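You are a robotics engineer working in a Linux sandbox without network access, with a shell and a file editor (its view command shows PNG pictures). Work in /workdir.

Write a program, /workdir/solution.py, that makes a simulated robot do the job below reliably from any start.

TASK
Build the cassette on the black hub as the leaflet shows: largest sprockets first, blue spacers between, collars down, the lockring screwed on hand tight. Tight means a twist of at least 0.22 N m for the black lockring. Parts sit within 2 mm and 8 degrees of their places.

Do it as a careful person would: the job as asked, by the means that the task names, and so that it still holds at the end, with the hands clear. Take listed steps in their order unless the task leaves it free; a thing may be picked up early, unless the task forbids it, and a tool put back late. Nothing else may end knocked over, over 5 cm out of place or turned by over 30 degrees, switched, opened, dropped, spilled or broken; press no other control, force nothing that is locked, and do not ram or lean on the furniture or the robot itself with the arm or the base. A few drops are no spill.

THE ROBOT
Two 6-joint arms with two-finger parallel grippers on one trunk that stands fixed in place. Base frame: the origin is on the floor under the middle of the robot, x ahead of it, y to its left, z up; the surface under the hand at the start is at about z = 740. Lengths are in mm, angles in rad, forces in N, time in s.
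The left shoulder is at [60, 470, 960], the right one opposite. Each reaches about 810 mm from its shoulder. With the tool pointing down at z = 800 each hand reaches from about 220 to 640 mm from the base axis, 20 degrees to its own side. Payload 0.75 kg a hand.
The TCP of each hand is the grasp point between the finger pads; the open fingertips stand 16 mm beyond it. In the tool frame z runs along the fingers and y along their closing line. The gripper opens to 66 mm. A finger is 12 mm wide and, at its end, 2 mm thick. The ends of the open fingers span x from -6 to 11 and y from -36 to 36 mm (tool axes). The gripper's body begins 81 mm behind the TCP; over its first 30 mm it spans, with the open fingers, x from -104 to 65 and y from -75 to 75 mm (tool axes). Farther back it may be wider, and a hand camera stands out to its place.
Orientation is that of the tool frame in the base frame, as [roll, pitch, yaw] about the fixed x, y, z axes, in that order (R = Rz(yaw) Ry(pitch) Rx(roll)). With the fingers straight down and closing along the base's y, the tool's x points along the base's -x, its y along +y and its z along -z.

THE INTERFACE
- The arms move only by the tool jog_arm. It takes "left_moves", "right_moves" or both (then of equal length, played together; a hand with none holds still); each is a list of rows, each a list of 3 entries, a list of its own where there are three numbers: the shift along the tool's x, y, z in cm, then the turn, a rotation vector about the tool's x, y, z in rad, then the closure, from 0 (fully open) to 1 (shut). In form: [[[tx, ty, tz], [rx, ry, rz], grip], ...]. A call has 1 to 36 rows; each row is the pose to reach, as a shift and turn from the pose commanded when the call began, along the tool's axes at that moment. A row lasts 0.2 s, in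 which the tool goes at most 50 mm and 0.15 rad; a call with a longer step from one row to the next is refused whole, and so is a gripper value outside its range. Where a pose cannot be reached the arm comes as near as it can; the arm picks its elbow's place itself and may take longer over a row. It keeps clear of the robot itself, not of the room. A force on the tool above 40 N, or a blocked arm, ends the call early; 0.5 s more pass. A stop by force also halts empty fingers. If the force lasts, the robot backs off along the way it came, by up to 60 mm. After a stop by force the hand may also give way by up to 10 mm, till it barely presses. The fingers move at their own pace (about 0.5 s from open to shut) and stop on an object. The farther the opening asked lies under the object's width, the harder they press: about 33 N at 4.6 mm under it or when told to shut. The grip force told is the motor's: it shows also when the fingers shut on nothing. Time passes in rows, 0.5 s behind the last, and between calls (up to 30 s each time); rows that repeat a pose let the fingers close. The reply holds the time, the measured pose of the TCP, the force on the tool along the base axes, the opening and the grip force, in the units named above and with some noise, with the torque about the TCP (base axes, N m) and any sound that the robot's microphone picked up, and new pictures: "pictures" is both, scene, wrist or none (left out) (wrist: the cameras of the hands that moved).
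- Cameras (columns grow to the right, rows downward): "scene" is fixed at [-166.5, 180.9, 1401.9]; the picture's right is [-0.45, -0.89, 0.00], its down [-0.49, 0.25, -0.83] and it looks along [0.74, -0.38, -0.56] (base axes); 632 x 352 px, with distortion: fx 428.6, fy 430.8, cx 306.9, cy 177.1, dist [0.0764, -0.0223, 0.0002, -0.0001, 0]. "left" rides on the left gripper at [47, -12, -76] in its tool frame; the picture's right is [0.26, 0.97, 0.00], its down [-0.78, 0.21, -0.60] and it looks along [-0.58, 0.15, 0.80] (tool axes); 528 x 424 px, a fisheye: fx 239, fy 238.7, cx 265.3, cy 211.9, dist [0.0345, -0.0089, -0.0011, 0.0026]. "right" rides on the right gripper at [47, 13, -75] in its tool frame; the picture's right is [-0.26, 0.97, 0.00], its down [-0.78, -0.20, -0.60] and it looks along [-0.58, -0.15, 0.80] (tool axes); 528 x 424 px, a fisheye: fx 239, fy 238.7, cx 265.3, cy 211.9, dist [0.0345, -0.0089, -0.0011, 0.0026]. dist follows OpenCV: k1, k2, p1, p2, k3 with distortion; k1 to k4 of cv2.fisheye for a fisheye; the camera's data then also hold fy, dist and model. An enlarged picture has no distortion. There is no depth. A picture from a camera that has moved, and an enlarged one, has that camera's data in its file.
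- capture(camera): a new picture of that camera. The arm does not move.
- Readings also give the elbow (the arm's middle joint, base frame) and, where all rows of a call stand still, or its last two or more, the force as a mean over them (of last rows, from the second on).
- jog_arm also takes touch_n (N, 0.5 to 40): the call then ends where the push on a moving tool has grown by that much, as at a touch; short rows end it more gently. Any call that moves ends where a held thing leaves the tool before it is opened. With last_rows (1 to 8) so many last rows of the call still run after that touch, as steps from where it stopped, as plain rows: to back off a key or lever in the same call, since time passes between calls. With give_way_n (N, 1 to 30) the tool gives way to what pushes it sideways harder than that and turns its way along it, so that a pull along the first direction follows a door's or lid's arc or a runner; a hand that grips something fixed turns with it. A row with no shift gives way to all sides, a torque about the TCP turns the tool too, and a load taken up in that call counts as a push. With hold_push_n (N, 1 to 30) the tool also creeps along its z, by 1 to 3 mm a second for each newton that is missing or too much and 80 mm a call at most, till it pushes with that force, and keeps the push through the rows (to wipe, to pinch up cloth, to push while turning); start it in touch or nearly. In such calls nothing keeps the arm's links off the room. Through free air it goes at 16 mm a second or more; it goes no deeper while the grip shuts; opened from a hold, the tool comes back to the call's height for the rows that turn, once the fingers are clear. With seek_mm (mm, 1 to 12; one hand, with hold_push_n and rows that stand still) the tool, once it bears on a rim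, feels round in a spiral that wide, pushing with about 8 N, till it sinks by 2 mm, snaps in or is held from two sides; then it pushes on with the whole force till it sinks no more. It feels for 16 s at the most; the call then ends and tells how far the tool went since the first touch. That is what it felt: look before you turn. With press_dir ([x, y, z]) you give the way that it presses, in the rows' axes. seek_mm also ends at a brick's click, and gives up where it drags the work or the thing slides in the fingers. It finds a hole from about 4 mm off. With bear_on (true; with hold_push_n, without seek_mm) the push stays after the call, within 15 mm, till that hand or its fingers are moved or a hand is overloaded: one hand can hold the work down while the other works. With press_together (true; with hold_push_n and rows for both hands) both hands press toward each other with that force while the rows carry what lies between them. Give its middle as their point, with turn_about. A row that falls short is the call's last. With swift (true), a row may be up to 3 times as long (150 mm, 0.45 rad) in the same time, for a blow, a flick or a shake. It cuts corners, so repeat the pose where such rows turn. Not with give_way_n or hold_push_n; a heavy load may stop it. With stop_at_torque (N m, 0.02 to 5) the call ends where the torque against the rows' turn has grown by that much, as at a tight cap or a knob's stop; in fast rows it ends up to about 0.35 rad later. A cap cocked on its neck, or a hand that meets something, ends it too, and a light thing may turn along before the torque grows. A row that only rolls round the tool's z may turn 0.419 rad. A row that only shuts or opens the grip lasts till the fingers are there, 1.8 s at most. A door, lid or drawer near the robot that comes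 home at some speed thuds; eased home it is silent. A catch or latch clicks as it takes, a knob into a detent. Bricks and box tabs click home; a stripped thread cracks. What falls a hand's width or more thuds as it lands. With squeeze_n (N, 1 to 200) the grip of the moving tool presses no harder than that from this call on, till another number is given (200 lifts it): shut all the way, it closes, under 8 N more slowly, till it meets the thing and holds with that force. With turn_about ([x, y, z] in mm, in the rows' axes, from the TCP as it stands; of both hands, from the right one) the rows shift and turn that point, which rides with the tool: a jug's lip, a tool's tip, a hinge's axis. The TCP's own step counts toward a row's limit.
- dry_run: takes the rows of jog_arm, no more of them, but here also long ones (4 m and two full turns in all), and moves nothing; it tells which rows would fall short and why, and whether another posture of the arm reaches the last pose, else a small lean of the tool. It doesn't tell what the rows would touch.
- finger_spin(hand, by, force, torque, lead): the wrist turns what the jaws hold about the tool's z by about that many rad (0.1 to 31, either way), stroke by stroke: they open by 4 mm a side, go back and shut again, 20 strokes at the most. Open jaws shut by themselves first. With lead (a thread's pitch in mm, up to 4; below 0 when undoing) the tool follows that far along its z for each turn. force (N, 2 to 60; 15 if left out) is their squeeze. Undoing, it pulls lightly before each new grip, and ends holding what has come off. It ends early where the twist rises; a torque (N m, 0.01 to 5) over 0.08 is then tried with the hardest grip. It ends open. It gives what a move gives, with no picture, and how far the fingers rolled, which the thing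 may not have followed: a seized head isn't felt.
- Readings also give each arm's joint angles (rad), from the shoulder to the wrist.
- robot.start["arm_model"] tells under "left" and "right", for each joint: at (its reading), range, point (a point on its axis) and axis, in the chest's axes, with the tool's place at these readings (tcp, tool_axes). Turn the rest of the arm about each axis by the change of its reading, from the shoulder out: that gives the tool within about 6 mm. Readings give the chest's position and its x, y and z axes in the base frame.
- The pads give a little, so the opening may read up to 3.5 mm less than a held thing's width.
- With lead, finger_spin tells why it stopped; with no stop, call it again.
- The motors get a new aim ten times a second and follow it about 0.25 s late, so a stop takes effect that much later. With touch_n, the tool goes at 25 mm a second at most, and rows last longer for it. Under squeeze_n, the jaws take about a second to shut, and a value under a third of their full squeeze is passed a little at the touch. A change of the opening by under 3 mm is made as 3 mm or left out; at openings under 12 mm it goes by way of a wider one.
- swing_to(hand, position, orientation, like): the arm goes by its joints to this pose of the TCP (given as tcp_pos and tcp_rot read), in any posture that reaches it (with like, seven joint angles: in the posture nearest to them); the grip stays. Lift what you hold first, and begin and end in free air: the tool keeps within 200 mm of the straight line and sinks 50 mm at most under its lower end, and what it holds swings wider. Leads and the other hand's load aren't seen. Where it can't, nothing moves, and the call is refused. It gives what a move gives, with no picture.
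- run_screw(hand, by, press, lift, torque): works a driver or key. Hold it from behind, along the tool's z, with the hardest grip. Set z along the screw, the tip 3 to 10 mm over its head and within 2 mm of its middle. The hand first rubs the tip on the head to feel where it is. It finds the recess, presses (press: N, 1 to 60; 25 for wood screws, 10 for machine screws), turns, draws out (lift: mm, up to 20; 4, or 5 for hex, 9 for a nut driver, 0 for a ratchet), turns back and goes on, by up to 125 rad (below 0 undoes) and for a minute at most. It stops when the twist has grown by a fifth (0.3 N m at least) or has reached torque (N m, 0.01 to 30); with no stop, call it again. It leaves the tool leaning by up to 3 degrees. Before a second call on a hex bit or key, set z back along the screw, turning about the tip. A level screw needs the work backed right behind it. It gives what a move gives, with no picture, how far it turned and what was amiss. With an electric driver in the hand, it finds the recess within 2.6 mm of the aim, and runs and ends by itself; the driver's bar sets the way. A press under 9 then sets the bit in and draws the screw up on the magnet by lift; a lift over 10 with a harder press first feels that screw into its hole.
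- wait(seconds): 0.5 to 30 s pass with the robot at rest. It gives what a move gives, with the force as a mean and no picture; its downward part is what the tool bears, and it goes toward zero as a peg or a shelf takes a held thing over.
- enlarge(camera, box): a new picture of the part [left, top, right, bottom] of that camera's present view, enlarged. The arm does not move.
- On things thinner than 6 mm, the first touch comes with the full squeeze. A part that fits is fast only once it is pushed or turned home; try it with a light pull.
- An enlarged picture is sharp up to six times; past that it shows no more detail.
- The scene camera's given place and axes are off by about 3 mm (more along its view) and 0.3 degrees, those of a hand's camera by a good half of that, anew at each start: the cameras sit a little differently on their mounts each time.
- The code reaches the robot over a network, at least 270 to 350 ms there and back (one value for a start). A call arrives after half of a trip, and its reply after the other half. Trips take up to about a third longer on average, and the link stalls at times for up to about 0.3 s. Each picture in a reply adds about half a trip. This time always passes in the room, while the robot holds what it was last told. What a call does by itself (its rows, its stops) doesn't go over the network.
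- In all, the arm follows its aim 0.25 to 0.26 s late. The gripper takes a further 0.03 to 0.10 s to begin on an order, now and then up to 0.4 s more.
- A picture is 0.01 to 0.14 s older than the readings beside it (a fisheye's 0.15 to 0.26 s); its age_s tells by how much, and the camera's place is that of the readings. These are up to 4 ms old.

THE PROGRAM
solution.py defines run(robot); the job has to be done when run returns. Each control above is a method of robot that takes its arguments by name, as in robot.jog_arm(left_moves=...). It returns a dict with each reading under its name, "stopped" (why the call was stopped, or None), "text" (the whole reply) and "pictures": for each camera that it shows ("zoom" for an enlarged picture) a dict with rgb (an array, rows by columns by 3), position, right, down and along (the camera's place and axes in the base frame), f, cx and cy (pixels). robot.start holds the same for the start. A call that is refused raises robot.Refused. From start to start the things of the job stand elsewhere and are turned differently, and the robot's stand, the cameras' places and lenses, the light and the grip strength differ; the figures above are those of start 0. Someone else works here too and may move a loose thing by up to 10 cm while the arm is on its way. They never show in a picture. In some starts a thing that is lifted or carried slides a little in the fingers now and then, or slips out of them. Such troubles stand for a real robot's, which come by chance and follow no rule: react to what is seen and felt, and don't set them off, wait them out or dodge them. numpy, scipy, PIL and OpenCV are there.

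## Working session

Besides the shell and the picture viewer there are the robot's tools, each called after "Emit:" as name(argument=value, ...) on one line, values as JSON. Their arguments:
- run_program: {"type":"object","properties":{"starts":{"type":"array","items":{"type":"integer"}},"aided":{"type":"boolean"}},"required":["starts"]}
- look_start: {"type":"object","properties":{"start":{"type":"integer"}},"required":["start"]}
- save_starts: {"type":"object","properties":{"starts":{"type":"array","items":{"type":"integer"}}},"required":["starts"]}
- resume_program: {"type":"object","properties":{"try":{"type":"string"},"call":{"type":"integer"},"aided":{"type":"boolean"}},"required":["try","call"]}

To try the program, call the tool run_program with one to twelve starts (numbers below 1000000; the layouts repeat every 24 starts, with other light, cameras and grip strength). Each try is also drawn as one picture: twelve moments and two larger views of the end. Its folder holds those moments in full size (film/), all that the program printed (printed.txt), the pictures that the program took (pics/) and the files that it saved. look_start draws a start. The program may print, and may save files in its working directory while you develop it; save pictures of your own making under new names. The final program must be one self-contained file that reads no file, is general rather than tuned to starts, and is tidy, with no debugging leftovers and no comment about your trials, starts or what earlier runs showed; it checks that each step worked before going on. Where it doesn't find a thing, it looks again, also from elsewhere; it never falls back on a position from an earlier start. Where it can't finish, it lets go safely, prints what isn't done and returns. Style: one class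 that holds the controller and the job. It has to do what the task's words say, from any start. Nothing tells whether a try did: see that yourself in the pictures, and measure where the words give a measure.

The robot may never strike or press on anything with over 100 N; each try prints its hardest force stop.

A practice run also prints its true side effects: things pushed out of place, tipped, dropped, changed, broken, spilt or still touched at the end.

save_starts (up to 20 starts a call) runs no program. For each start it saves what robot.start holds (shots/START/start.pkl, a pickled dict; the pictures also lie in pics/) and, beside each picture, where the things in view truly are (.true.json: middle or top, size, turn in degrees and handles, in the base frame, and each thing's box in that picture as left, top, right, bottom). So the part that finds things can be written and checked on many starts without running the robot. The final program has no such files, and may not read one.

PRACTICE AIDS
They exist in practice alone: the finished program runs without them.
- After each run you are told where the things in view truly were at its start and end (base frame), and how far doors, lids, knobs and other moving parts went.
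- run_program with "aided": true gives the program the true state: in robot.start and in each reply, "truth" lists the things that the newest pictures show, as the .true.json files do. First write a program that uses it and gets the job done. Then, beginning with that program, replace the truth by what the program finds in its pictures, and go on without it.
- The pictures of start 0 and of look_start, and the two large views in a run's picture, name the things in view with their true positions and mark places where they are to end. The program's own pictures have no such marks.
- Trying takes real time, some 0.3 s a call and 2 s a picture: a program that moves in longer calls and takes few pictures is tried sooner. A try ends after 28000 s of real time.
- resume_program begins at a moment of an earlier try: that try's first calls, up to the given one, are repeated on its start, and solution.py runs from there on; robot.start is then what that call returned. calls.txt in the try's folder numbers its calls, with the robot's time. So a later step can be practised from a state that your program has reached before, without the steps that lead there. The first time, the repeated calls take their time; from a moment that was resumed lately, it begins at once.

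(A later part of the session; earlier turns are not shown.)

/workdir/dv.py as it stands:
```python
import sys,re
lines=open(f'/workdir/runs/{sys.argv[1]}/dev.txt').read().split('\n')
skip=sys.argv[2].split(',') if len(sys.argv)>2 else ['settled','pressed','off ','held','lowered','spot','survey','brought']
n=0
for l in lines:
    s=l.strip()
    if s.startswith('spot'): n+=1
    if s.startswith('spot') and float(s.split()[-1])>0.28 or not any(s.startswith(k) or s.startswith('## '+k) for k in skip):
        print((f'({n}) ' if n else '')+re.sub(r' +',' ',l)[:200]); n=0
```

Emit:
run_program(starts=[38,39,41,42,43,44,46,47,24,25,26,27])

```text
start 38: the program ran to its end; ended at 1238 s after 645 calls; force stops 0; side effects: none; picture: runs/035_start38/film.png
truly, at the start (base frame, mm): sprocket cluster middle [446.0, 61.0, 812.0], turned 125.0 degrees; blue spacer middle [414.0, -275.0, 763.0], turned -64.0 degrees; twenty-one-tooth sprocket middle [397.0, 126.0, 794.0], turned 35.0 degrees; blue spacer middle [489.0, -427.0, 763.0], turned -64.0 degrees; nineteen-tooth sprocket middle [467.0, 28.0, 790.0], turned 35.0 degrees; blue spacer middle [527.0, -314.0, 763.0], turned -64.0 degrees; seventeen-tooth sprocket middle [374.0, 159.0, 786.0], turned 35.0 degrees; fifteen-tooth sprocket middle [421.0, 95.0, 782.0], turned -55.0 degrees; thirteen-tooth sprocket middle [490.0, -238.0, 764.0], turned -64.0 degrees; eleven-tooth sprocket middle [452.0, -351.0, 764.0], turned -64.0 degrees; black lockring middle [564.0, -391.0, 757.0], turned -64.0 degrees; sprocket holder middle [422.0, 94.0, 759.0], turned -55.0 degrees
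truly, at the end (base frame, mm): sprocket cluster middle [510.0, -105.0, 868.0], turned -50.0 degrees; blue spacer middle [510.0, -105.0, 875.0], turned 40.0 degrees; twenty-one-tooth sprocket middle [510.0, -105.0, 877.0], turned 70.0 degrees; blue spacer middle [510.0, -105.0, 883.0], turned 50.0 degrees; nineteen-tooth sprocket middle [510.0, -105.0, 881.0], turned -170.0 degrees; blue spacer middle [510.0, -105.0, 879.0], turned 0.0 degrees; seventeen-tooth sprocket middle [510.0, -105.0, 885.0], turned -51.0 degrees; fifteen-tooth sprocket middle [510.0, -105.0, 888.0], turned -51.0 degrees; thirteen-tooth sprocket middle [510.0, -105.0, 892.0], turned -92.0 degrees; eleven-tooth sprocket middle [510.0, -105.0, 897.0], turned -132.0 degrees; black lockring middle [510.0, -105.0, 899.0], turned 10.0 degrees; peg board middle [489.0, -333.0, 752.0], turned -64.0 degrees
Trouble: the 21-tooth sprocket left the fingers
The cassette is built and its lockring is tight.

start 39: the program ran to its end; ended at 1303 s after 650 calls; force stops 0; side effects: none; picture: runs/035_start39/film.png
truly, at the start (base frame, mm): sprocket cluster middle [510.0, 33.0, 812.0], turned 112.0 degrees; blue spacer middle [314.0, -264.0, 763.0], turned -55.0 degrees; twenty-one-tooth sprocket middle [478.0, 108.0, 794.0], turned 21.0 degrees; blue spacer middle [411.0, -403.0, 763.0], turned -55.0 degrees; nineteen-tooth sprocket middle [522.0, -4.0, 790.0], turned 21.0 degrees; blue spacer middle [431.0, -285.0, 763.0], turned -55.0 degrees; seventeen-tooth sprocket middle [464.0, 145.0, 786.0], turned 21.0 degrees; fifteen-tooth sprocket middle [494.0, 71.0, 782.0], turned 18.0 degrees; thirteen-tooth sprocket middle [382.0, -215.0, 764.0], turned -55.0 degrees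; eleven-tooth sprocket middle [362.0, -333.0, 764.0], turned -55.0 degrees; black lockring middle [480.0, -355.0, 757.0], turned -55.0 degrees; tall red riser middle [460.0, 690.0, 750.0], turned -90.0 degrees; black freehub body middle [500.0, 615.0, 760.0], turned -90.0 degrees; white arm cup middle [465.0, 777.0, 750.0], turned -90.0 degrees; new ratchet ring middle [470.0, 550.0, 744.0], turned -90.0 degrees; short silver riser middle [580.0, 690.0, 745.0], turned -90.0 degrees
truly, at the end (base frame, mm): sprocket cluster middle [510.0, -105.0, 868.0], turned -90.0 degrees; blue spacer middle [510.0, -105.0, 875.0], turned -170.0 degrees; twenty-one-tooth sprocket middle [510.0, -105.0, 877.0], turned -50.0 degrees; blue spacer middle [510.0, -105.0, 883.0], turned -130.0 degrees; nineteen-tooth sprocket middle [510.0, -105.0, 881.0], turned -10.0 degrees; blue spacer middle [510.0, -105.0, 879.0], turned -120.0 degrees; seventeen-tooth sprocket middle [510.0, -105.0, 885.0], turned -50.0 degrees; fifteen-tooth sprocket middle [510.0, -105.0, 888.0], turned -90.0 degrees; thirteen-tooth sprocket middle [510.0, -105.0, 893.0], turned -130.0 degrees; eleven-tooth sprocket middle [510.0, -105.0, 897.0], turned 70.0 degrees; black lockring middle [510.0, -105.0, 899.0], turned 142.0 degrees; peg board middle [397.0, -309.0, 752.0], turned -55.0 degrees; new ratchet ring middle [470.0, 550.0, 744.0], turned -90.0 degrees; black freehub body middle [500.0, 615.0, 760.0], turned -90.0 degrees; ratchet spring middle [540.0, 550.0, 743.0], turned -90.0 degrees
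Trouble: the lockring does not go onto the hub
The cassette is built and its lockring is tight.

start 41: the program ran to its end; ended at 1451 s after 699 calls; force stops 1, the hardest at 40 N; side effects: none; picture: runs/035_start41/film.png
truly, at the start (base frame, mm): sprocket cluster middle [442.0, 43.0, 812.0], turned 77.0 degrees; blue spacer middle [344.0, -192.0, 763.0], turned -54.0 degrees; twenty-one-tooth sprocket middle [459.0, 122.0, 794.0], turned -13.0 degrees; blue spacer middle [444.0, -330.0, 763.0], turned -54.0 degrees; nineteen-tooth sprocket middle [432.0, 5.0, 790.0], turned -13.0 degrees; blue spacer middle [462.0, -212.0, 763.0], turned -54.0 degrees; seventeen-tooth sprocket middle [468.0, 161.0, 786.0], turned -13.0 degrees; fifteen-tooth sprocket middle [452.0, 83.0, 782.0], turned -103.0 degrees; thirteen-tooth sprocket middle [413.0, -143.0, 764.0], turned -54.0 degrees; eleven-tooth sprocket middle [394.0, -261.0, 764.0], turned -54.0 degrees; black lockring middle [512.0, -281.0, 757.0], turned -54.0 degrees; peg board middle [428.0, -237.0, 752.0], turned -54.0 degrees; sprocket holder middle [452.0, 83.0, 759.0], turned -103.0 degrees
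truly, at the end (base frame, mm): sprocket cluster middle [510.0, -105.0, 868.0], turned -90.0 degrees; twenty-one-tooth sprocket middle [510.0, -105.0, 877.0], turned -51.0 degrees; blue spacer middle [510.0, -105.0, 883.0], turned -129.0 degrees; nineteen-tooth sprocket middle [510.0, -105.0, 881.0], turned -89.0 degrees; blue spacer middle [510.0, -105.0, 879.0], turned -121.0 degrees; seventeen-tooth sprocket middle [510.0, -105.0, 885.0], turned -49.0 degrees; fifteen-tooth sprocket middle [510.0, -105.0, 888.0], turned -90.0 degrees; thirteen-tooth sprocket middle [440.0, -133.0, 756.0], turned -39.0 degrees; eleven-tooth sprocket middle [394.0, -262.0, 764.0], turned -54.0 degrees; black lockring middle [512.0, -282.0, 757.0], turned -54.0 degrees; peg board middle [428.0, -238.0, 752.0], turned -54.0 degrees
Trouble: the first spacer left the fingers
Trouble: the fingers missed the first spacer
Trouble: the first spacer is not in its place
Trouble: the fingers missed the first spacer
Trouble: the fingers missed the first spacer
Trouble: the fingers missed the first spacer
Trouble: stopped in row 1 (right hand): the force on the tool passed its limit at 40 N (the readings are from after the stop); the commanded pose is now the measured one
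Trouble: the first spacer left the fingers
Trouble: the 13-tooth sprocket is not in its place
Trouble: there is no room to grip the 13-tooth sprocket
Trouble: there is no room to grip the 13-tooth sprocket
Trouble: there is no room to grip the 13-tooth sprocket
Trouble: there is no room to grip the 13-tooth sprocket
Trouble: there is no room to grip the 13-tooth sprocket
Trouble: there is no room to grip the 13-tooth sprocket
Trouble: there is no room to grip the 13-tooth sprocket
Trouble: there is no room to grip the 13-tooth sprocket
Trouble: there is no room to grip the 13-tooth sprocket
Trouble: there is no room to grip the 13-tooth sprocket
Trouble: there is no room to grip the 13-tooth sprocket
Not done, because there is no room to grip the 13-tooth sprocket. Still to fit: 13-tooth sprocket, 11-tooth sprocket, lockring

start 42: the program ran to its end; ended at 1183 s after 574 calls; force stops 0; side effects: none; picture: runs/035_start42/film.png
truly, at the start (base frame, mm): sprocket cluster middle [524.0, 53.0, 812.0], turned 98.0 degrees; blue spacer middle [334.0, -151.0, 763.0], turned -76.0 degrees; twenty-one-tooth sprocket middle [511.0, 133.0, 794.0], turned 8.0 degrees; blue spacer middle [374.0, -317.0, 763.0], turned -76.0 degrees; nineteen-tooth sprocket middle [528.0, 14.0, 790.0], turned 8.0 degrees; blue spacer middle [435.0, -214.0, 763.0], turned -76.0 degrees; seventeen-tooth sprocket middle [506.0, 173.0, 786.0], turned 8.0 degrees; fifteen-tooth sprocket middle [518.0, 94.0, 782.0], turned -82.0 degrees; thirteen-tooth sprocket middle [415.0, -132.0, 764.0], turned -76.0 degrees; eleven-tooth sprocket middle [354.0, -234.0, 764.0], turned -76.0 degrees; black lockring middle [455.0, -297.0, 757.0], turned -76.0 degrees; peg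 board middle [394.0, -224.0, 752.0], turned -76.0 degrees; sprocket holder middle [518.0, 94.0, 759.0], turned -82.0 degrees
truly, at the end (base frame, mm): sprocket cluster middle [510.0, -105.0, 868.0], turned -90.0 degrees; blue spacer middle [510.0, -105.0, 875.0], turned 0.0 degrees; twenty-one-tooth sprocket middle [510.0, -105.0, 877.0], turned -90.0 degrees; nineteen-tooth sprocket middle [510.0, -105.0, 881.0], turned -91.0 degrees; blue spacer middle [510.0, -105.0, 879.0], turned -59.0 degrees; seventeen-tooth sprocket middle [510.0, -105.0, 886.0], turned -51.0 degrees; fifteen-tooth sprocket middle [510.0, -105.0, 889.0], turned -91.0 degrees; thirteen-tooth sprocket middle [510.0, -105.0, 893.0], turned -11.0 degrees; eleven-tooth sprocket middle [510.0, -105.0, 897.0], turned 28.0 degrees; black lockring middle [510.0, -105.0, 899.0], turned -9.0 degrees; peg board middle [389.0, -224.0, 752.0], turned -76.0 degrees
Trouble: the second spacer left the fingers
Trouble: the fingers missed the second spacer
Trouble: the second spacer is not in its place
Trouble: a pose is out of the left arm's reach
The cassette is built and its lockring is tight.

start 43: the program ran to its end; ended at 1265 s after 644 calls; force stops 1, the hardest at 40 N; side effects: none; picture: runs/035_start43/film.png
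truly, at the start (base frame, mm): sprocket cluster middle [429.0, -5.0, 812.0], turned 57.0 degrees; blue spacer middle [391.0, -201.0, 763.0], turned -117.0 degrees; twenty-one-tooth sprocket middle [472.0, 64.0, 794.0], turned -33.0 degrees; blue spacer middle [315.0, -353.0, 763.0], turned -117.0 degrees; nineteen-tooth sprocket middle [406.0, -37.0, 790.0], turned -33.0 degrees; blue spacer middle [428.0, -315.0, 763.0], turned -117.0 degrees; seventeen-tooth sprocket middle [495.0, 97.0, 786.0], turned -33.0 degrees; fifteen-tooth sprocket middle [452.0, 30.0, 782.0], turned -123.0 degrees; thirteen-tooth sprocket middle [466.0, -239.0, 764.0], turned -117.0 degrees; eleven-tooth sprocket middle [353.0, -277.0, 764.0], turned -117.0 degrees; black lockring middle [390.0, -391.0, 757.0], turned -117.0 degrees; sprocket holder middle [452.0, 29.0, 759.0], turned -123.0 degrees; peg board middle [390.0, -296.0, 752.0], turned -117.0 degrees
truly, at the end (base frame, mm): sprocket cluster middle [510.0, -106.0, 868.0], turned -90.0 degrees; blue spacer middle [510.0, -105.0, 875.0], turned 180.0 degrees; twenty-one-tooth sprocket middle [510.0, -105.0, 877.0], turned -90.0 degrees; nineteen-tooth sprocket middle [510.0, -105.0, 881.0], turned -90.0 degrees; blue spacer middle [510.0, -105.0, 879.0], turned 0.0 degrees; seventeen-tooth sprocket middle [510.0, -105.0, 885.0], turned -50.0 degrees; fifteen-tooth sprocket middle [510.0, -105.0, 888.0], turned -90.0 degrees; thirteen-tooth sprocket middle [510.0, -105.0, 893.0], turned -170.0 degrees; eleven-tooth sprocket middle [510.0, -105.0, 897.0], turned -10.0 degrees; black lockring middle [510.0, -105.0, 899.0], turned -121.0 degrees; peg board middle [390.0, -296.0, 752.0], turned -117.0 degrees
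Trouble: stopped in row 18 (left hand): the force on the tool passed its limit at 40 N (the readings are from after the stop); the commanded pose is now the measured one
Trouble: the fingers missed the lockring
The cassette is built and its lockring is tight.

start 44: the program ran to its end; ended at 1193 s after 600 calls; force stops 0; side effects: none; picture: runs/035_start44/film.png
truly, at the start (base frame, mm): sprocket cluster middle [463.0, 81.0, 812.0], turned 106.0 degrees; blue spacer middle [520.0, -237.0, 763.0], turned -94.0 degrees; twenty-one-tooth sprocket middle [439.0, 158.0, 794.0], turned 16.0 degrees; blue spacer middle [509.0, -407.0, 763.0], turned -94.0 degrees; nineteen-tooth sprocket middle [472.0, 42.0, 790.0], turned 16.0 degrees; blue spacer middle [598.0, -328.0, 763.0], turned -94.0 degrees; seventeen-tooth sprocket middle [429.0, 197.0, 786.0], turned 16.0 degrees; fifteen-tooth sprocket middle [452.0, 121.0, 782.0], turned -74.0 degrees; thirteen-tooth sprocket middle [604.0, -243.0, 764.0], turned -94.0 degrees; eleven-tooth sprocket middle [515.0, -322.0, 764.0], turned -94.0 degrees; black lockring middle [593.0, -412.0, 757.0], turned -94.0 degrees; sprocket holder middle [452.0, 120.0, 759.0], turned -74.0 degrees; peg board middle [557.0, -325.0, 752.0], turned -94.0 degrees
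truly, at the end (base frame, mm): sprocket cluster middle [510.0, -105.0, 868.0], turned -90.0 degrees; blue spacer middle [510.0, -105.0, 875.0], turned -100.0 degrees; twenty-one-tooth sprocket middle [510.0, -105.0, 877.0], turned -50.0 degrees; blue spacer middle [510.0, -105.0, 883.0], turned -116.0 degrees; nineteen-tooth sprocket middle [510.0, -105.0, 881.0], turned -90.0 degrees; blue spacer middle [510.0, -105.0, 879.0], turned -4.0 degrees; seventeen-tooth sprocket middle [510.0, -105.0, 885.0], turned -51.0 degrees; fifteen-tooth sprocket middle [510.0, -105.0, 888.0], turned -51.0 degrees; thirteen-tooth sprocket middle [510.0, -105.0, 893.0], turned -91.0 degrees; eleven-tooth sprocket middle [510.0, -105.0, 897.0], turned -51.0 degrees; black lockring middle [510.0, -105.0, 899.0], turned 161.0 degrees; peg board middle [557.0, -325.0, 752.0], turned -94.0 degrees
Trouble: the second spacer left the fingers
The cassette is built and its lockring is tight.

start 46: the program ran to its end; ended at 1036 s after 491 calls; force stops 0; side effects: none; picture: runs/035_start46/film.png
truly, at the start (base frame, mm): sprocket cluster middle [446.0, 18.0, 812.0], turned 104.0 degrees; blue spacer middle [458.0, -300.0, 763.0], turned -61.0 degrees; twenty-one-tooth sprocket middle [424.0, 96.0, 794.0], turned 14.0 degrees; blue spacer middle [540.0, -450.0, 763.0], turned -61.0 degrees; nineteen-tooth sprocket middle [454.0, -20.0, 790.0], turned 14.0 degrees; blue spacer middle [573.0, -335.0, 763.0], turned -61.0 degrees; seventeen-tooth sprocket middle [415.0, 135.0, 786.0], turned 14.0 degrees; fifteen-tooth sprocket middle [436.0, 59.0, 782.0], turned -76.0 degrees; thirteen-tooth sprocket middle [532.0, -260.0, 764.0], turned -61.0 degrees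; eleven-tooth sprocket middle [499.0, -375.0, 764.0], turned -61.0 degrees; black lockring middle [613.0, -410.0, 757.0], turned -61.0 degrees; sprocket holder middle [436.0, 58.0, 759.0], turned -76.0 degrees
truly, at the end (base frame, mm): sprocket cluster middle [510.0, -105.0, 868.0], turned -90.0 degrees; blue spacer middle [510.0, -105.0, 875.0], turned -120.0 degrees; twenty-one-tooth sprocket middle [510.0, -105.0, 877.0], turned -50.0 degrees; blue spacer middle [510.0, -105.0, 883.0], turned 15.0 degrees; nineteen-tooth sprocket middle [510.0, -105.0, 881.0], turned -90.0 degrees; blue spacer middle [510.0, -105.0, 879.0], turned -20.0 degrees; seventeen-tooth sprocket middle [510.0, -105.0, 885.0], turned -91.0 degrees; fifteen-tooth sprocket middle [510.0, -105.0, 888.0], turned -91.0 degrees; thirteen-tooth sprocket middle [510.0, -105.0, 892.0], turned -51.0 degrees; eleven-tooth sprocket middle [510.0, -105.0, 897.0], turned -92.0 degrees; black lockring middle [510.0, -105.0, 899.0], turned 79.0 degrees; peg board middle [536.0, -355.0, 752.0], turned -61.0 degrees
The cassette is built and its lockring is tight.

start 47: the program ran to its end; ended at 1269 s after 606 calls; force stops 1, the hardest at 40 N; side effects: none; picture: runs/035_start47/film.png
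truly, at the start (base frame, mm): sprocket cluster middle [471.0, 53.0, 812.0], turned 100.0 degrees; blue spacer middle [518.0, -268.0, 763.0], turned -127.0 degrees; twenty-one-tooth sprocket middle [454.0, 132.0, 794.0], turned 10.0 degrees; blue spacer middle [414.0, -403.0, 763.0], turned -127.0 degrees; nineteen-tooth sprocket middle [476.0, 14.0, 790.0], turned 10.0 degrees; blue spacer middle [533.0, -387.0, 763.0], turned -127.0 degrees; seventeen-tooth sprocket middle [448.0, 172.0, 786.0], turned 10.0 degrees; fifteen-tooth sprocket middle [463.0, 94.0, 782.0], turned -80.0 degrees; thirteen-tooth sprocket middle [585.0, -319.0, 764.0], turned -127.0 degrees; eleven-tooth sprocket middle [466.0, -336.0, 764.0], turned -127.0 degrees; black lockring middle [481.0, -454.0, 757.0], turned -127.0 degrees; sprocket holder middle [464.0, 93.0, 759.0], turned -80.0 degrees; peg board middle [500.0, -361.0, 752.0], turned -127.0 degrees
truly, at the end (base frame, mm): sprocket cluster middle [510.0, -105.0, 868.0], turned -91.0 degrees; blue spacer middle [510.0, -105.0, 875.0], turned -130.0 degrees; twenty-one-tooth sprocket middle [510.0, -105.0, 877.0], turned -91.0 degrees; blue spacer middle [510.0, -105.0, 883.0], turned 1.0 degrees; nineteen-tooth sprocket middle [510.0, -105.0, 881.0], turned -90.0 degrees; blue spacer middle [510.0, -105.0, 879.0], turned -140.0 degrees; seventeen-tooth sprocket middle [187.0, 90.0, 741.0], turned -178.0 degrees; fifteen-tooth sprocket middle [467.0, 103.0, 782.0], turned -130.0 degrees; thirteen-tooth sprocket middle [584.0, -319.0, 764.0], turned -127.0 degrees; eleven-tooth sprocket middle [466.0, -336.0, 764.0], turned -127.0 degrees; black lockring middle [481.0, -454.0, 757.0], turned -127.0 degrees; peg board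 middle [499.0, -361.0, 752.0], turned -127.0 degrees
Trouble: stopped in row 3 (left hand): the arm was blocked; the commanded pose is now the measured one
Trouble: stopped in row 6 (left hand): the force on the tool passed its limit at 40 N (the readings are from after the stop); the commanded pose is now the measured one
Trouble: stopped in row 17 (left hand): the arm was blocked; the commanded pose is now the measured one
Trouble: stopped in row 1 (left hand): the arm was blocked; the commanded pose is now the measured one
Trouble: stopped in row 2 (left hand): the arm was blocked; the commanded pose is now the measured one
Trouble: stopped in row 6 (left hand): the arm was blocked; the commanded pose is now the measured one
Trouble: stopped in row 8 (left hand): the arm was blocked; the commanded pose is now the measured one
Trouble: the 17-tooth sprocket left the fingers
Trouble: the 17-tooth sprocket left the fingers
Trouble: the 17-tooth sprocket left the fingers
Trouble: the 17-tooth sprocket left the fingers
Trouble: the 17-tooth sprocket left the fingers
Trouble: the 17-tooth sprocket left the fingers
Trouble: right hand out of reach, approached as far as the arm can
Trouble: the 17-tooth sprocket left the fingers
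Trouble: right hand out of reach, approached as far as the arm can
Not done, because right hand out of reach, approached as far as the arm can. Still to fit: 17-tooth sprocket, 15-tooth sprocket, 13-tooth sprocket, 11-tooth sprocket, lockring

start 24: the program ran to its end; ended at 1076 s after 525 calls; force stops 0; side effects: none; picture: runs/035_start24/film.png
truly, at the start (base frame, mm): sprocket cluster middle [429.0, 17.0, 812.0], turned 105.0 degrees; blue spacer middle [427.0, -197.0, 763.0], turned -98.0 degrees; twenty-one-tooth sprocket middle [405.0, 95.0, 794.0], turned 15.0 degrees; blue spacer middle [404.0, -365.0, 763.0], turned -98.0 degrees; nineteen-tooth sprocket middle [437.0, -21.0, 790.0], turned 15.0 degrees; blue spacer middle [499.0, -292.0, 763.0], turned -98.0 degrees; seventeen-tooth sprocket middle [396.0, 133.0, 786.0], turned 15.0 degrees; fifteen-tooth sprocket middle [418.0, 57.0, 782.0], turned -75.0 degrees; thirteen-tooth sprocket middle [510.0, -208.0, 764.0], turned -98.0 degrees; eleven-tooth sprocket middle [416.0, -281.0, 764.0], turned -98.0 degrees; black lockring middle [488.0, -376.0, 757.0], turned -98.0 degrees; sprocket holder middle [418.0, 56.0, 759.0], turned -75.0 degrees; peg board middle [457.0, -287.0, 752.0], turned -98.0 degrees
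truly, at the end (base frame, mm): sprocket cluster middle [510.0, -105.0, 868.0], turned -90.0 degrees; blue spacer middle [510.0, -105.0, 875.0], turned -140.0 degrees; twenty-one-tooth sprocket middle [510.0, -105.0, 877.0], turned -50.0 degrees; blue spacer middle [510.0, -105.0, 883.0], turned -170.0 degrees; nineteen-tooth sprocket middle [510.0, -105.0, 881.0], turned -90.0 degrees; blue spacer middle [510.0, -105.0, 879.0], turned -110.0 degrees; seventeen-tooth sprocket middle [510.0, -105.0, 886.0], turned -50.0 degrees; fifteen-tooth sprocket middle [510.0, -105.0, 889.0], turned -50.0 degrees; thirteen-tooth sprocket middle [510.0, -105.0, 893.0], turned -130.0 degrees; eleven-tooth sprocket middle [510.0, -105.0, 897.0], turned -10.0 degrees; black lockring middle [510.0, -105.0, 899.0], turned -21.0 degrees; peg board middle [457.0, -287.0, 752.0], turned -98.0 degrees; new ratchet ring middle [470.0, 550.0, 744.0], turned -90.0 degrees; black freehub body middle [500.0, 615.0, 760.0], turned -90.0 degrees
The cassette is built and its lockring is tight.

start 25: the program ran to its end; ended at 1122 s after 523 calls; force stops 0; side effects: none; picture: runs/035_start25/film.png
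truly, at the start (base frame, mm): sprocket cluster middle [441.0, 16.0, 812.0], turned 62.0 degrees; blue spacer middle [418.0, -252.0, 763.0], turned -86.0 degrees; twenty-one-tooth sprocket middle [477.0, 89.0, 794.0], turned -28.0 degrees; blue spacer middle [429.0, -421.0, 763.0], turned -86.0 degrees; nineteen-tooth sprocket middle [421.0, -17.0, 790.0], turned -28.0 degrees; blue spacer middle [507.0, -331.0, 763.0], turned -86.0 degrees; seventeen-tooth sprocket middle [497.0, 124.0, 786.0], turned -28.0 degrees; fifteen-tooth sprocket middle [461.0, 53.0, 782.0], turned -118.0 degrees; thirteen-tooth sprocket middle [501.0, -246.0, 764.0], turned -86.0 degrees; eleven-tooth sprocket middle [423.0, -337.0, 764.0], turned -86.0 degrees; black lockring middle [513.0, -416.0, 757.0], turned -86.0 degrees; sprocket holder middle [460.0, 52.0, 759.0], turned -118.0 degrees; peg board middle [465.0, -334.0, 752.0], turned -86.0 degrees
truly, at the end (base frame, mm): sprocket cluster middle [510.0, -105.0, 868.0], turned -90.0 degrees; blue spacer middle [510.0, -105.0, 875.0], turned -151.0 degrees; twenty-one-tooth sprocket middle [510.0, -105.0, 877.0], turned -90.0 degrees; blue spacer middle [510.0, -105.0, 883.0], turned -150.0 degrees; nineteen-tooth sprocket middle [510.0, -105.0, 881.0], turned -91.0 degrees; blue spacer middle [510.0, -105.0, 879.0], turned -109.0 degrees; seventeen-tooth sprocket middle [510.0, -105.0, 885.0], turned -52.0 degrees; fifteen-tooth sprocket middle [510.0, -105.0, 888.0], turned -92.0 degrees; thirteen-tooth sprocket middle [510.0, -105.0, 892.0], turned -92.0 degrees; eleven-tooth sprocket middle [510.0, -105.0, 897.0], turned -172.0 degrees; black lockring middle [510.0, -105.0, 899.0], turned 27.0 degrees; peg board middle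 [465.0, -334.0, 752.0], turned -86.0 degrees
The cassette is built and its lockring is tight.

start 26: the program ran to its end; ended at 1157 s after 564 calls; force stops 0; side effects: none; picture: runs/035_start26/film.png
truly, at the start (base frame, mm): sprocket cluster middle [437.0, 36.0, 812.0], turned 103.0 degrees; blue spacer middle [495.0, -281.0, 763.0], turned -86.0 degrees; twenty-one-tooth sprocket middle [418.0, 115.0, 794.0], turned 13.0 degrees; blue spacer middle [507.0, -451.0, 763.0], turned -86.0 degrees; nineteen-tooth sprocket middle [444.0, -2.0, 790.0], turned 13.0 degrees; blue spacer middle [585.0, -361.0, 763.0], turned -86.0 degrees; seventeen-tooth sprocket middle [409.0, 154.0, 786.0], turned 13.0 degrees; fifteen-tooth sprocket middle [428.0, 77.0, 782.0], turned -77.0 degrees; thirteen-tooth sprocket middle [579.0, -276.0, 764.0], turned -86.0 degrees; eleven-tooth sprocket middle [501.0, -366.0, 764.0], turned -86.0 degrees; black lockring middle [590.0, -445.0, 757.0], turned -86.0 degrees; sprocket holder middle [428.0, 76.0, 759.0], turned -77.0 degrees; yellow scrap tray middle [620.0, 290.0, 755.0], turned -90.0 degrees
truly, at the end (base frame, mm): sprocket cluster middle [510.0, -105.0, 868.0], turned -50.0 degrees; blue spacer middle [510.0, -105.0, 875.0], turned -100.0 degrees; twenty-one-tooth sprocket middle [510.0, -105.0, 877.0], turned -50.0 degrees; blue spacer middle [510.0, -105.0, 883.0], turned -99.0 degrees; nineteen-tooth sprocket middle [510.0, -105.0, 881.0], turned -90.0 degrees; blue spacer middle [510.0, -105.0, 879.0], turned -77.0 degrees; seventeen-tooth sprocket middle [510.0, -105.0, 886.0], turned -49.0 degrees; fifteen-tooth sprocket middle [510.0, -105.0, 889.0], turned -89.0 degrees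; thirteen-tooth sprocket middle [510.0, -105.0, 893.0], turned -89.0 degrees; eleven-tooth sprocket middle [510.0, -105.0, 897.0], turned -9.0 degrees; black lockring middle [510.0, -105.0, 899.0], turned -63.0 degrees; peg board middle [541.0, -364.0, 752.0], turned -85.0 degrees
Trouble: the second spacer left the fingers
The cassette is built and its lockring is tight.

start 27: the program ran to its end; ended at 999 s after 479 calls; force stops 0; side effects: none; picture: runs/035_start27/film.png
truly, at the start (base frame, mm): sprocket cluster middle [522.0, 44.0, 812.0], turned 95.0 degrees; blue spacer middle [434.0, -287.0, 763.0], turned -61.0 degrees; twenty-one-tooth sprocket middle [513.0, 124.0, 794.0], turned 5.0 degrees; blue spacer middle [516.0, -435.0, 763.0], turned -61.0 degrees; nineteen-tooth sprocket middle [523.0, 5.0, 790.0], turned 5.0 degrees; blue spacer middle [548.0, -320.0, 763.0], turned -61.0 degrees; seventeen-tooth sprocket middle [510.0, 164.0, 786.0], turned 5.0 degrees; fifteen-tooth sprocket middle [518.0, 85.0, 782.0], turned -85.0 degrees; thirteen-tooth sprocket middle [507.0, -246.0, 764.0], turned -61.0 degrees; eleven-tooth sprocket middle [475.0, -361.0, 764.0], turned -61.0 degrees; black lockring middle [590.0, -394.0, 757.0], turned -61.0 degrees; sprocket holder middle [518.0, 84.0, 759.0], turned -85.0 degrees; yellow scrap tray middle [620.0, 290.0, 755.0], turned -90.0 degrees
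truly, at the end (base frame, mm): sprocket cluster middle [510.0, -106.0, 868.0], turned -90.0 degrees; blue spacer middle [510.0, -105.0, 875.0], turned 40.0 degrees; twenty-one-tooth sprocket middle [510.0, -105.0, 877.0], turned -90.0 degrees; blue spacer middle [510.0, -105.0, 883.0], turned 43.0 degrees; nineteen-tooth sprocket middle [510.0, -105.0, 881.0], turned -90.0 degrees; blue spacer middle [510.0, -105.0, 879.0], turned 0.0 degrees; seventeen-tooth sprocket middle [510.0, -105.0, 886.0], turned -90.0 degrees; fifteen-tooth sprocket middle [510.0, -105.0, 889.0], turned -90.0 degrees; thirteen-tooth sprocket middle [510.0, -105.0, 893.0], turned -90.0 degrees; eleven-tooth sprocket middle [510.0, -105.0, 897.0], turned -129.0 degrees; black lockring middle [510.0, -105.0, 899.0], turned -41.0 degrees; peg board middle [512.0, -341.0, 752.0], turned -61.0 degrees; new ratchet ring middle [470.0, 550.0, 744.0], turned -90.0 degrees; black freehub body middle [500.0, 615.0, 760.0], turned -90.0 degrees
The cassette is built and its lockring is tight.
```

```bash
cd /workdir && python3 dv.py 035_start47 | cut -c1-260 | sed -n 1,140p
```

```text
hub [ 520.55 -102.36 898.22] [-0.04 0.76 1.22] [0. 0. 0.02] 0.76
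 grasp left face True 0.0 1.0 0.57 0.36
 close [ 0.92 -1.74 0.99] [ 1.37 0.79 119.6 ] 0.58
 take left face True 0.0 1.0 0.56 0.36
 gripped 10.1 19.8 [ 0.2 -0.28 -0.24] [-1.1, 3.2, 0.5]
 wide 0.53
call 62 jog_arm t 168.8 STOP stopped in row 3 (left hand): the arm was blocked; the commanded pose is now the measured one [] [521.0, -35.8, 872.6] [513.4, -136.9, 967.2]
TROUBLE stopped in row 3 (left hand): the arm was blocked; the commanded pose is now the measured one
call 64 jog_arm t 171.9 STOP stopped in row 3 (left hand): the arm was blocked; the commanded pose is now the measured one [] [521.0, -35.8, 872.7] [513.5, -136.9, 967.2]
 route lacks left 0.75 3 [ -8.99 175.39]
call 66 jog_arm t 176.0 STOP stopped in row 6 (left hand): the force on the tool passed its limit at 40 N (the readings are from after the stop); the commanded pose is now the measured one [] [540.9, 
TROUBLE stopped in row 6 (left hand): the force on the tool passed its limit at 40 N (the readings are from after the stop); the commanded pose is now the measured one
 seat [0.11 0.04 0.17] [-0.06 0.1 -0.41] 0.52 hub [ 0.07 -0.43 -0.3 ] 0.68
## done sprocket cluster call 76 t 201.8 real 299
 grasp right rim True 0.0 1.0 0.79 0.75
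 close [-0.57 -0.36 0.37] [-0. -0.01 -0. ] 0.67
 take right rim True 0.0 1.0 0.79 0.75
 gripped 40.8 20.3 [ 0.91 -0.09 0.28] [0.1, -0.1, 0.0]
 seat [0.66 0.13 2.19] [-0.92 -1.2 -0. ] 0.32 hub [-0.31 0.43 -0.35] 0.76
## done first spacer call 120 t 271.1 real 426
 grasp left face True 0.0 1.0 0.77 0.36
 close [ 1.54 1.55 -8.54] [ -1.39 -0.48 122. ] 0.62
 take left face True 0.0 1.0 0.78 0.36
 gripped 1.2 19.8 [-0.59 -0.01 0.12] [1.7, -1.5, 0.0]
 wide 0.6
 seat [0.13 0.32 0.19] [-0.04 -0.04 -0.15] 0.45 hub [ 0.29 -0.3 -0.45] 0.71
## done 21-tooth sprocket call 155 t 353.9 real 532
 grasp right rim True 0.0 1.0 0.79 0.75
 close [ 0.69 -0.52 0.3 ] [ 0.02 -0.01 0. ] 0.65
 take right rim True 0.0 1.0 0.8 0.75
 gripped 40.6 19.6 [ 0.88 -0.45 -0.26] [-3.4, -0.6, 1.3]
 seat [ 0.87 -0.04 1.78] [-0.4 -1.25 -0. ] 0.35 hub [-0.64 0.58 -0.16] 0.75
## done second spacer call 184 t 405.0 real 624
 grasp left face True 0.0 1.0 0.39 0.35
 close [ 0.75 4.36 -0.38] [-0.26 -2.03 0.22] 0.62
 take left face True 0.0 1.0 0.4 0.35
 gripped 1.0 20.2 [-0.45 0.14 -0.06] [2.2, -5.1, -0.4]
call 198 jog_arm t 446.4 STOP stopped in row 17 (left hand): the arm was blocked; the commanded pose is now the measured one [] [521.0, -37.0, 924.7] [300.2, -418.8, 1078.3]
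TROUBLE stopped in row 17 (left hand): the arm was blocked; the commanded pose is now the measured one
 wide 0.57
call 215 jog_arm t 473.5 STOP stopped in row 1 (left hand): the arm was blocked; the commanded pose is now the measured one [] [522.8, -38.5, 905.4] [513.6, -136.9, 961.2]
TROUBLE stopped in row 1 (left hand): the arm was blocked; the commanded pose is now the measured one
 wide 0.58
 seat [-0.35 -0.11 0.04] [ 0.07 -0.04 0.12] 0.43 hub [ 0.37 -0.19 -0.45] 0.71
## done 19-tooth sprocket call 239 t 526.9 real 794
 grasp right rim True 0.0 1.0 0.87 0.75
 close [-0.09 1.09 0.55] [-0.05 -0.08 0. ] 0.59
 take right rim True 0.0 1.0 0.87 0.75
 gripped 40.6 20.3 [-1.2 0.36 1.03] [-2.4, -0.2, 3.9]
 seat [-0.49 -0.31 1.27] [0.18 0.14 0. ] 0.35 hub [-0.32 0.43 -0.12] 0.73
## done third spacer call 279 t 591.4 real 940
 grasp left face True 0.0 1.0 0.85 0.35
 close [ 1.67 -1.99 0.8 ] [-0.06 0.26 -2.16] 0.62
 take left face True 0.0 1.0 0.86 0.35
 gripped 1.2 19.8 [-0.42 0.08 0.07] [1.9, -1.3, 0.0]
 wide 0.59
call 306 jog_arm t 651.3 STOP stopped in row 2 (left hand): the arm was blocked; the commanded pose is now the measured one [] [523.2, -39.4, 906.4] [514.8, -137.3, 961.0]
TROUBLE stopped in row 2 (left hand): the arm was blocked; the commanded pose is now the measured one
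call 310 jog_arm t 659.8 STOP stopped in row 7 (left hand): the arm was blocked; the commanded pose is now the measured one [] [522.8, -39.4, 925.5] [515.3, -146.0, 980.4]
call 313 jog_arm t 668.2 STOP stopped in row 6 (left hand): the arm was blocked; the commanded pose is now the measured one [] [520.1, -40.1, 918.8] [301.0, -418.5, 1075.1]
TROUBLE stopped in row 6 (left hand): the arm was blocked; the commanded pose is now the measured one
call 316 jog_arm t 674.4 STOP stopped in row 8 (left hand): the arm was blocked; the commanded pose is now the measured one [] [521.1, -38.7, 916.7] [300.8, -418.3, 1074.9]
TROUBLE stopped in row 8 (left hand): the arm was blocked; the commanded pose is now the measured one
call 318 jog_arm t 678.1 STOP stopped in row 6 (left hand): the arm was blocked; the commanded pose is now the measured one [] [521.2, -39.0, 929.6] [300.8, -418.3, 1074.9]
(1)  spot [313.86 107.84 745. ] [312.35 113.03 740.17] [-0.01 -0. 1. ] 0.79
 confirm [313.54 111.88 741.22] [ 0. -0. 1.] 0.63
 grasp left wall False 2.5 0.2 0.84 None
 close [ 0.75 -0.14 -1.09] [-0.11 0.14 0.05] 0.61
 take left wall False 2.5 0.2 0.83 None
 gripped 16.8 19.9 [-0.86 -0.45 -3.57] [1.9, -2.2, 1.0]
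call 351 jog_arm t 748.6 STOP stopped in row 3 (left hand): the held thing left the tool; the commanded pose is now the measured one [] [300.4, 154.6, 761.6] [300.6, -418.2, 1074.9]
TROUBLE the 17-tooth sprocket left the fingers
(1)  spot [312.09 111.96 745. ] [317.46 113.41 740.17] [-0.01 -0. 1. ] 0.75
 confirm [318.31 112.87 740.65] [-0. -0. 1.] 0.62
 grasp left wall False 2.5 0.2 0.82 None
 close [ 0.98 0.26 -0.53] [-0.19 -0.19 -0.03] 0.6
 take left wall False 2.5 0.2 0.82 None
 gripped 17.3 19.6 [-0.23 -0.41 -4.06] [2.2, -1.2, 1.0]
 meeting right face True 1.0 0.97 None 0.21 [ 63.99 24.7 120.81 -143.33 47.05 -119.31]
call 380 jog_arm t 797.7 STOP stopped in row 1 (left hand): the held thing left the tool; the commanded pose is now the measured one [] [297.5, 152.4, 809.3] [300.8, -416.7, 1072.2]
TROUBLE the 17-tooth sprocket left the fingers
(1)  spot [313.82 113.65 745. ] [315.32 120.23 740.17] [-0.01 -0. 1. ] 0.76
 confirm [316. 119.32 741.06] [ 0. -0. 1.] 0.62
 grasp left wall False 2.5 0.2 0.8 None
 close [ 1.4 0.21 -0.84] [-0.14 0. 0.04] 0.61
 take left wall False 2.5 0.2 0.81 None
 gripped 17.8 19.9 [-0.69 -0.18 -3.19] [2.8, -2.5, 3.2]
 meeting right face True 1.0 0.92 None 0.2 [53.51 20.2 92.33 15.54 39.12 46.14]
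 close [-1.92 -0.41 1.72] [ 0.07 -0.61 0.36] 0.7
 take right face True 0.0 1.0 0.92 None
call 417 jog_arm t 867.8 STOP stopped in row 1 (left hand): the held thing left the tool; the commanded pose is now the measured one [] [349.1, 22.6, 932.8] [346.9, -59.0, 936.9]
call 417 heard thud
TROUBLE the 17-tooth sprocket left the fingers
(1)  spot [341.62 -17.02 745. ] [334.36 -44.01 741.98] [-0. -0.01 1. ] 0.81
 confirm [333.66 -43.69 741.9 ] [0. 0. 1.] 0.63
 grasp right wall False 2.5 0.2 0.73 None
 close [ 0.73 -0.05 -0.53] [-0.1 0.03 -0.01] 0.6
 take right wall False 2.5 0.2 0.73 None
 gripped 17.3 20.2 [-2.98 0.85 -3.06] [1.7, 4.7, 1.9]
 meeting left face True 1.0 0.99 0.34 0.45 [ 74.15 37.6 119.98 -138.32 78.5 71.22]
call 451 jog_arm t 942.5 STOP stopped in row 9 (right hand): the held thing left the tool; the commanded pose is now the measured one [] [298.9, 420.7, 1079.5] [361.2, -191.2, 883.6]
call 451 heard thud
TROUBLE the 17-tooth sprocket left the fingers
(1)  spot [ 354.56 -265.36 745. ] [ 310.09 -292.85 741.54] [-0.01 -0.01 1. ] 0.82
 confirm [ 311.09 -292.92 742.27] [ 0. -0. 1.] 0.63
 grasp right wall False 2.5 0.2 0.77 None
 close [-0.23 0.58 -0.78] [ 0.1 -0.22 0.03] 0.63
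 take right wall False 2.5 0.2 0.77 None
 gripped 17.5 20.1 [ 0.16 -0.56 -3.2 ] [-2.6, -0.5, 1.0]
call 481 jog_arm t 996.0 STOP stopped in row 4 (right hand): the held thing left the tool; the commanded pose is now the measured one [] [298.5, 420.5, 1079.0] [327.7, -301.8, 769.8]
TROUBLE the 17-tooth sprocket left the fingers
(1)  spot [ 310.83 -293.32 745. ] [ 309.13 -291.42 741.86] [ 0. -0. 1.] 0.77
 confirm [ 308.97 -291.13 740.87] [ 0. -0. 1.] 0.64
 grasp right wall False 2.5 0.2 0.77 None
 close [-0.33 -0.14 0.83] [ 0.1 -0. -0.03] 0.61
 take right wall False 2.5 0.2 0.77 None
 gripped 17.5 20.0 [ 0.65 -0.59 -3.1 ] [-2.9, -1.3, 2.7]
 meeting left face True 1.0 0.9 0.34 0.44 [ 36.94 33.99 84.14 67.94 82.71 -79.34]
call 516 jog_arm t 1072.2 STOP stopped in row 14 (right hand): the held thing left the tool; the commanded pose is now the measured one [] [410.0, 94.4, 1052.4] [323.5, -42.4, 954.2]
call 516 heard thud
TROUBLE the 17-tooth sprocket left the fingers
(24)  spot [230. 60. 745.] [200.94 92.05 739.58] [-0.02 0.01 1. ] 0.46
 confirm [200.01 90.4 740.44] [-0.01 0.01 1. ] 0.48
 grasp right wall False 2.5 0.2 0.16 None
 close [-1.5 -2.62 1.87] [-0.55 -0.57 0.02] 0.65
 take right wall False 2.5 0.2 0.26 None
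call 558 jog_arm t 1160.7 STOP None [('right hand out of reach, approached as far as the arm can', "row 4 (row 4: the arm would meet the robot's body; short by 5.0 mm and 0.0 rad)")] [302.2, 420.0, 10
TROUBLE right hand out of reach, approached as far as the arm can
 grasp left wall False 2.5 0.06 0.65 None
 close [ 0.86 4.68 -1.82] [ 0.93 0.02 -42.49] 0.46
 take left wall False 2.5 0.06 0.64 None
 gripped 16.1 20.2 [-1.59 0.7 -2.99] [2.0, -1.9, 2.8]
call 586 jog_arm t 1212.0 STOP stopped in row 4 (left hand): the held thing left the tool; the commanded pose is now the measured one [] [212.4, 63.6, 785.5] [299.8, -419.6, 1079.7]
TROUBLE the 17-tooth sprocket left the fingers
(1)  spot [201.43 89.3 745. ] [196.02 89.57 741.65] [0. 0.01 1. ] 0.38
 confirm [196.34 89.85 741.01] [0.01 0.01 1. ] 0.6
 grasp right wall False 2.5 0.1 0.21 None
 close [-1.03 -5.08 0.87] [-0.94 0.4 0.19] 0.65
 take right wall False 2.5 0.1 0.21 None
call 603 jog_arm t 1257.5 STOP None [('right hand out of reach, approached as far as the arm can', "row 6 (row 6: the arm would meet the robot's body; short by 5.0 mm and 0.0 rad)")] [299.8, 419.6, 10
```

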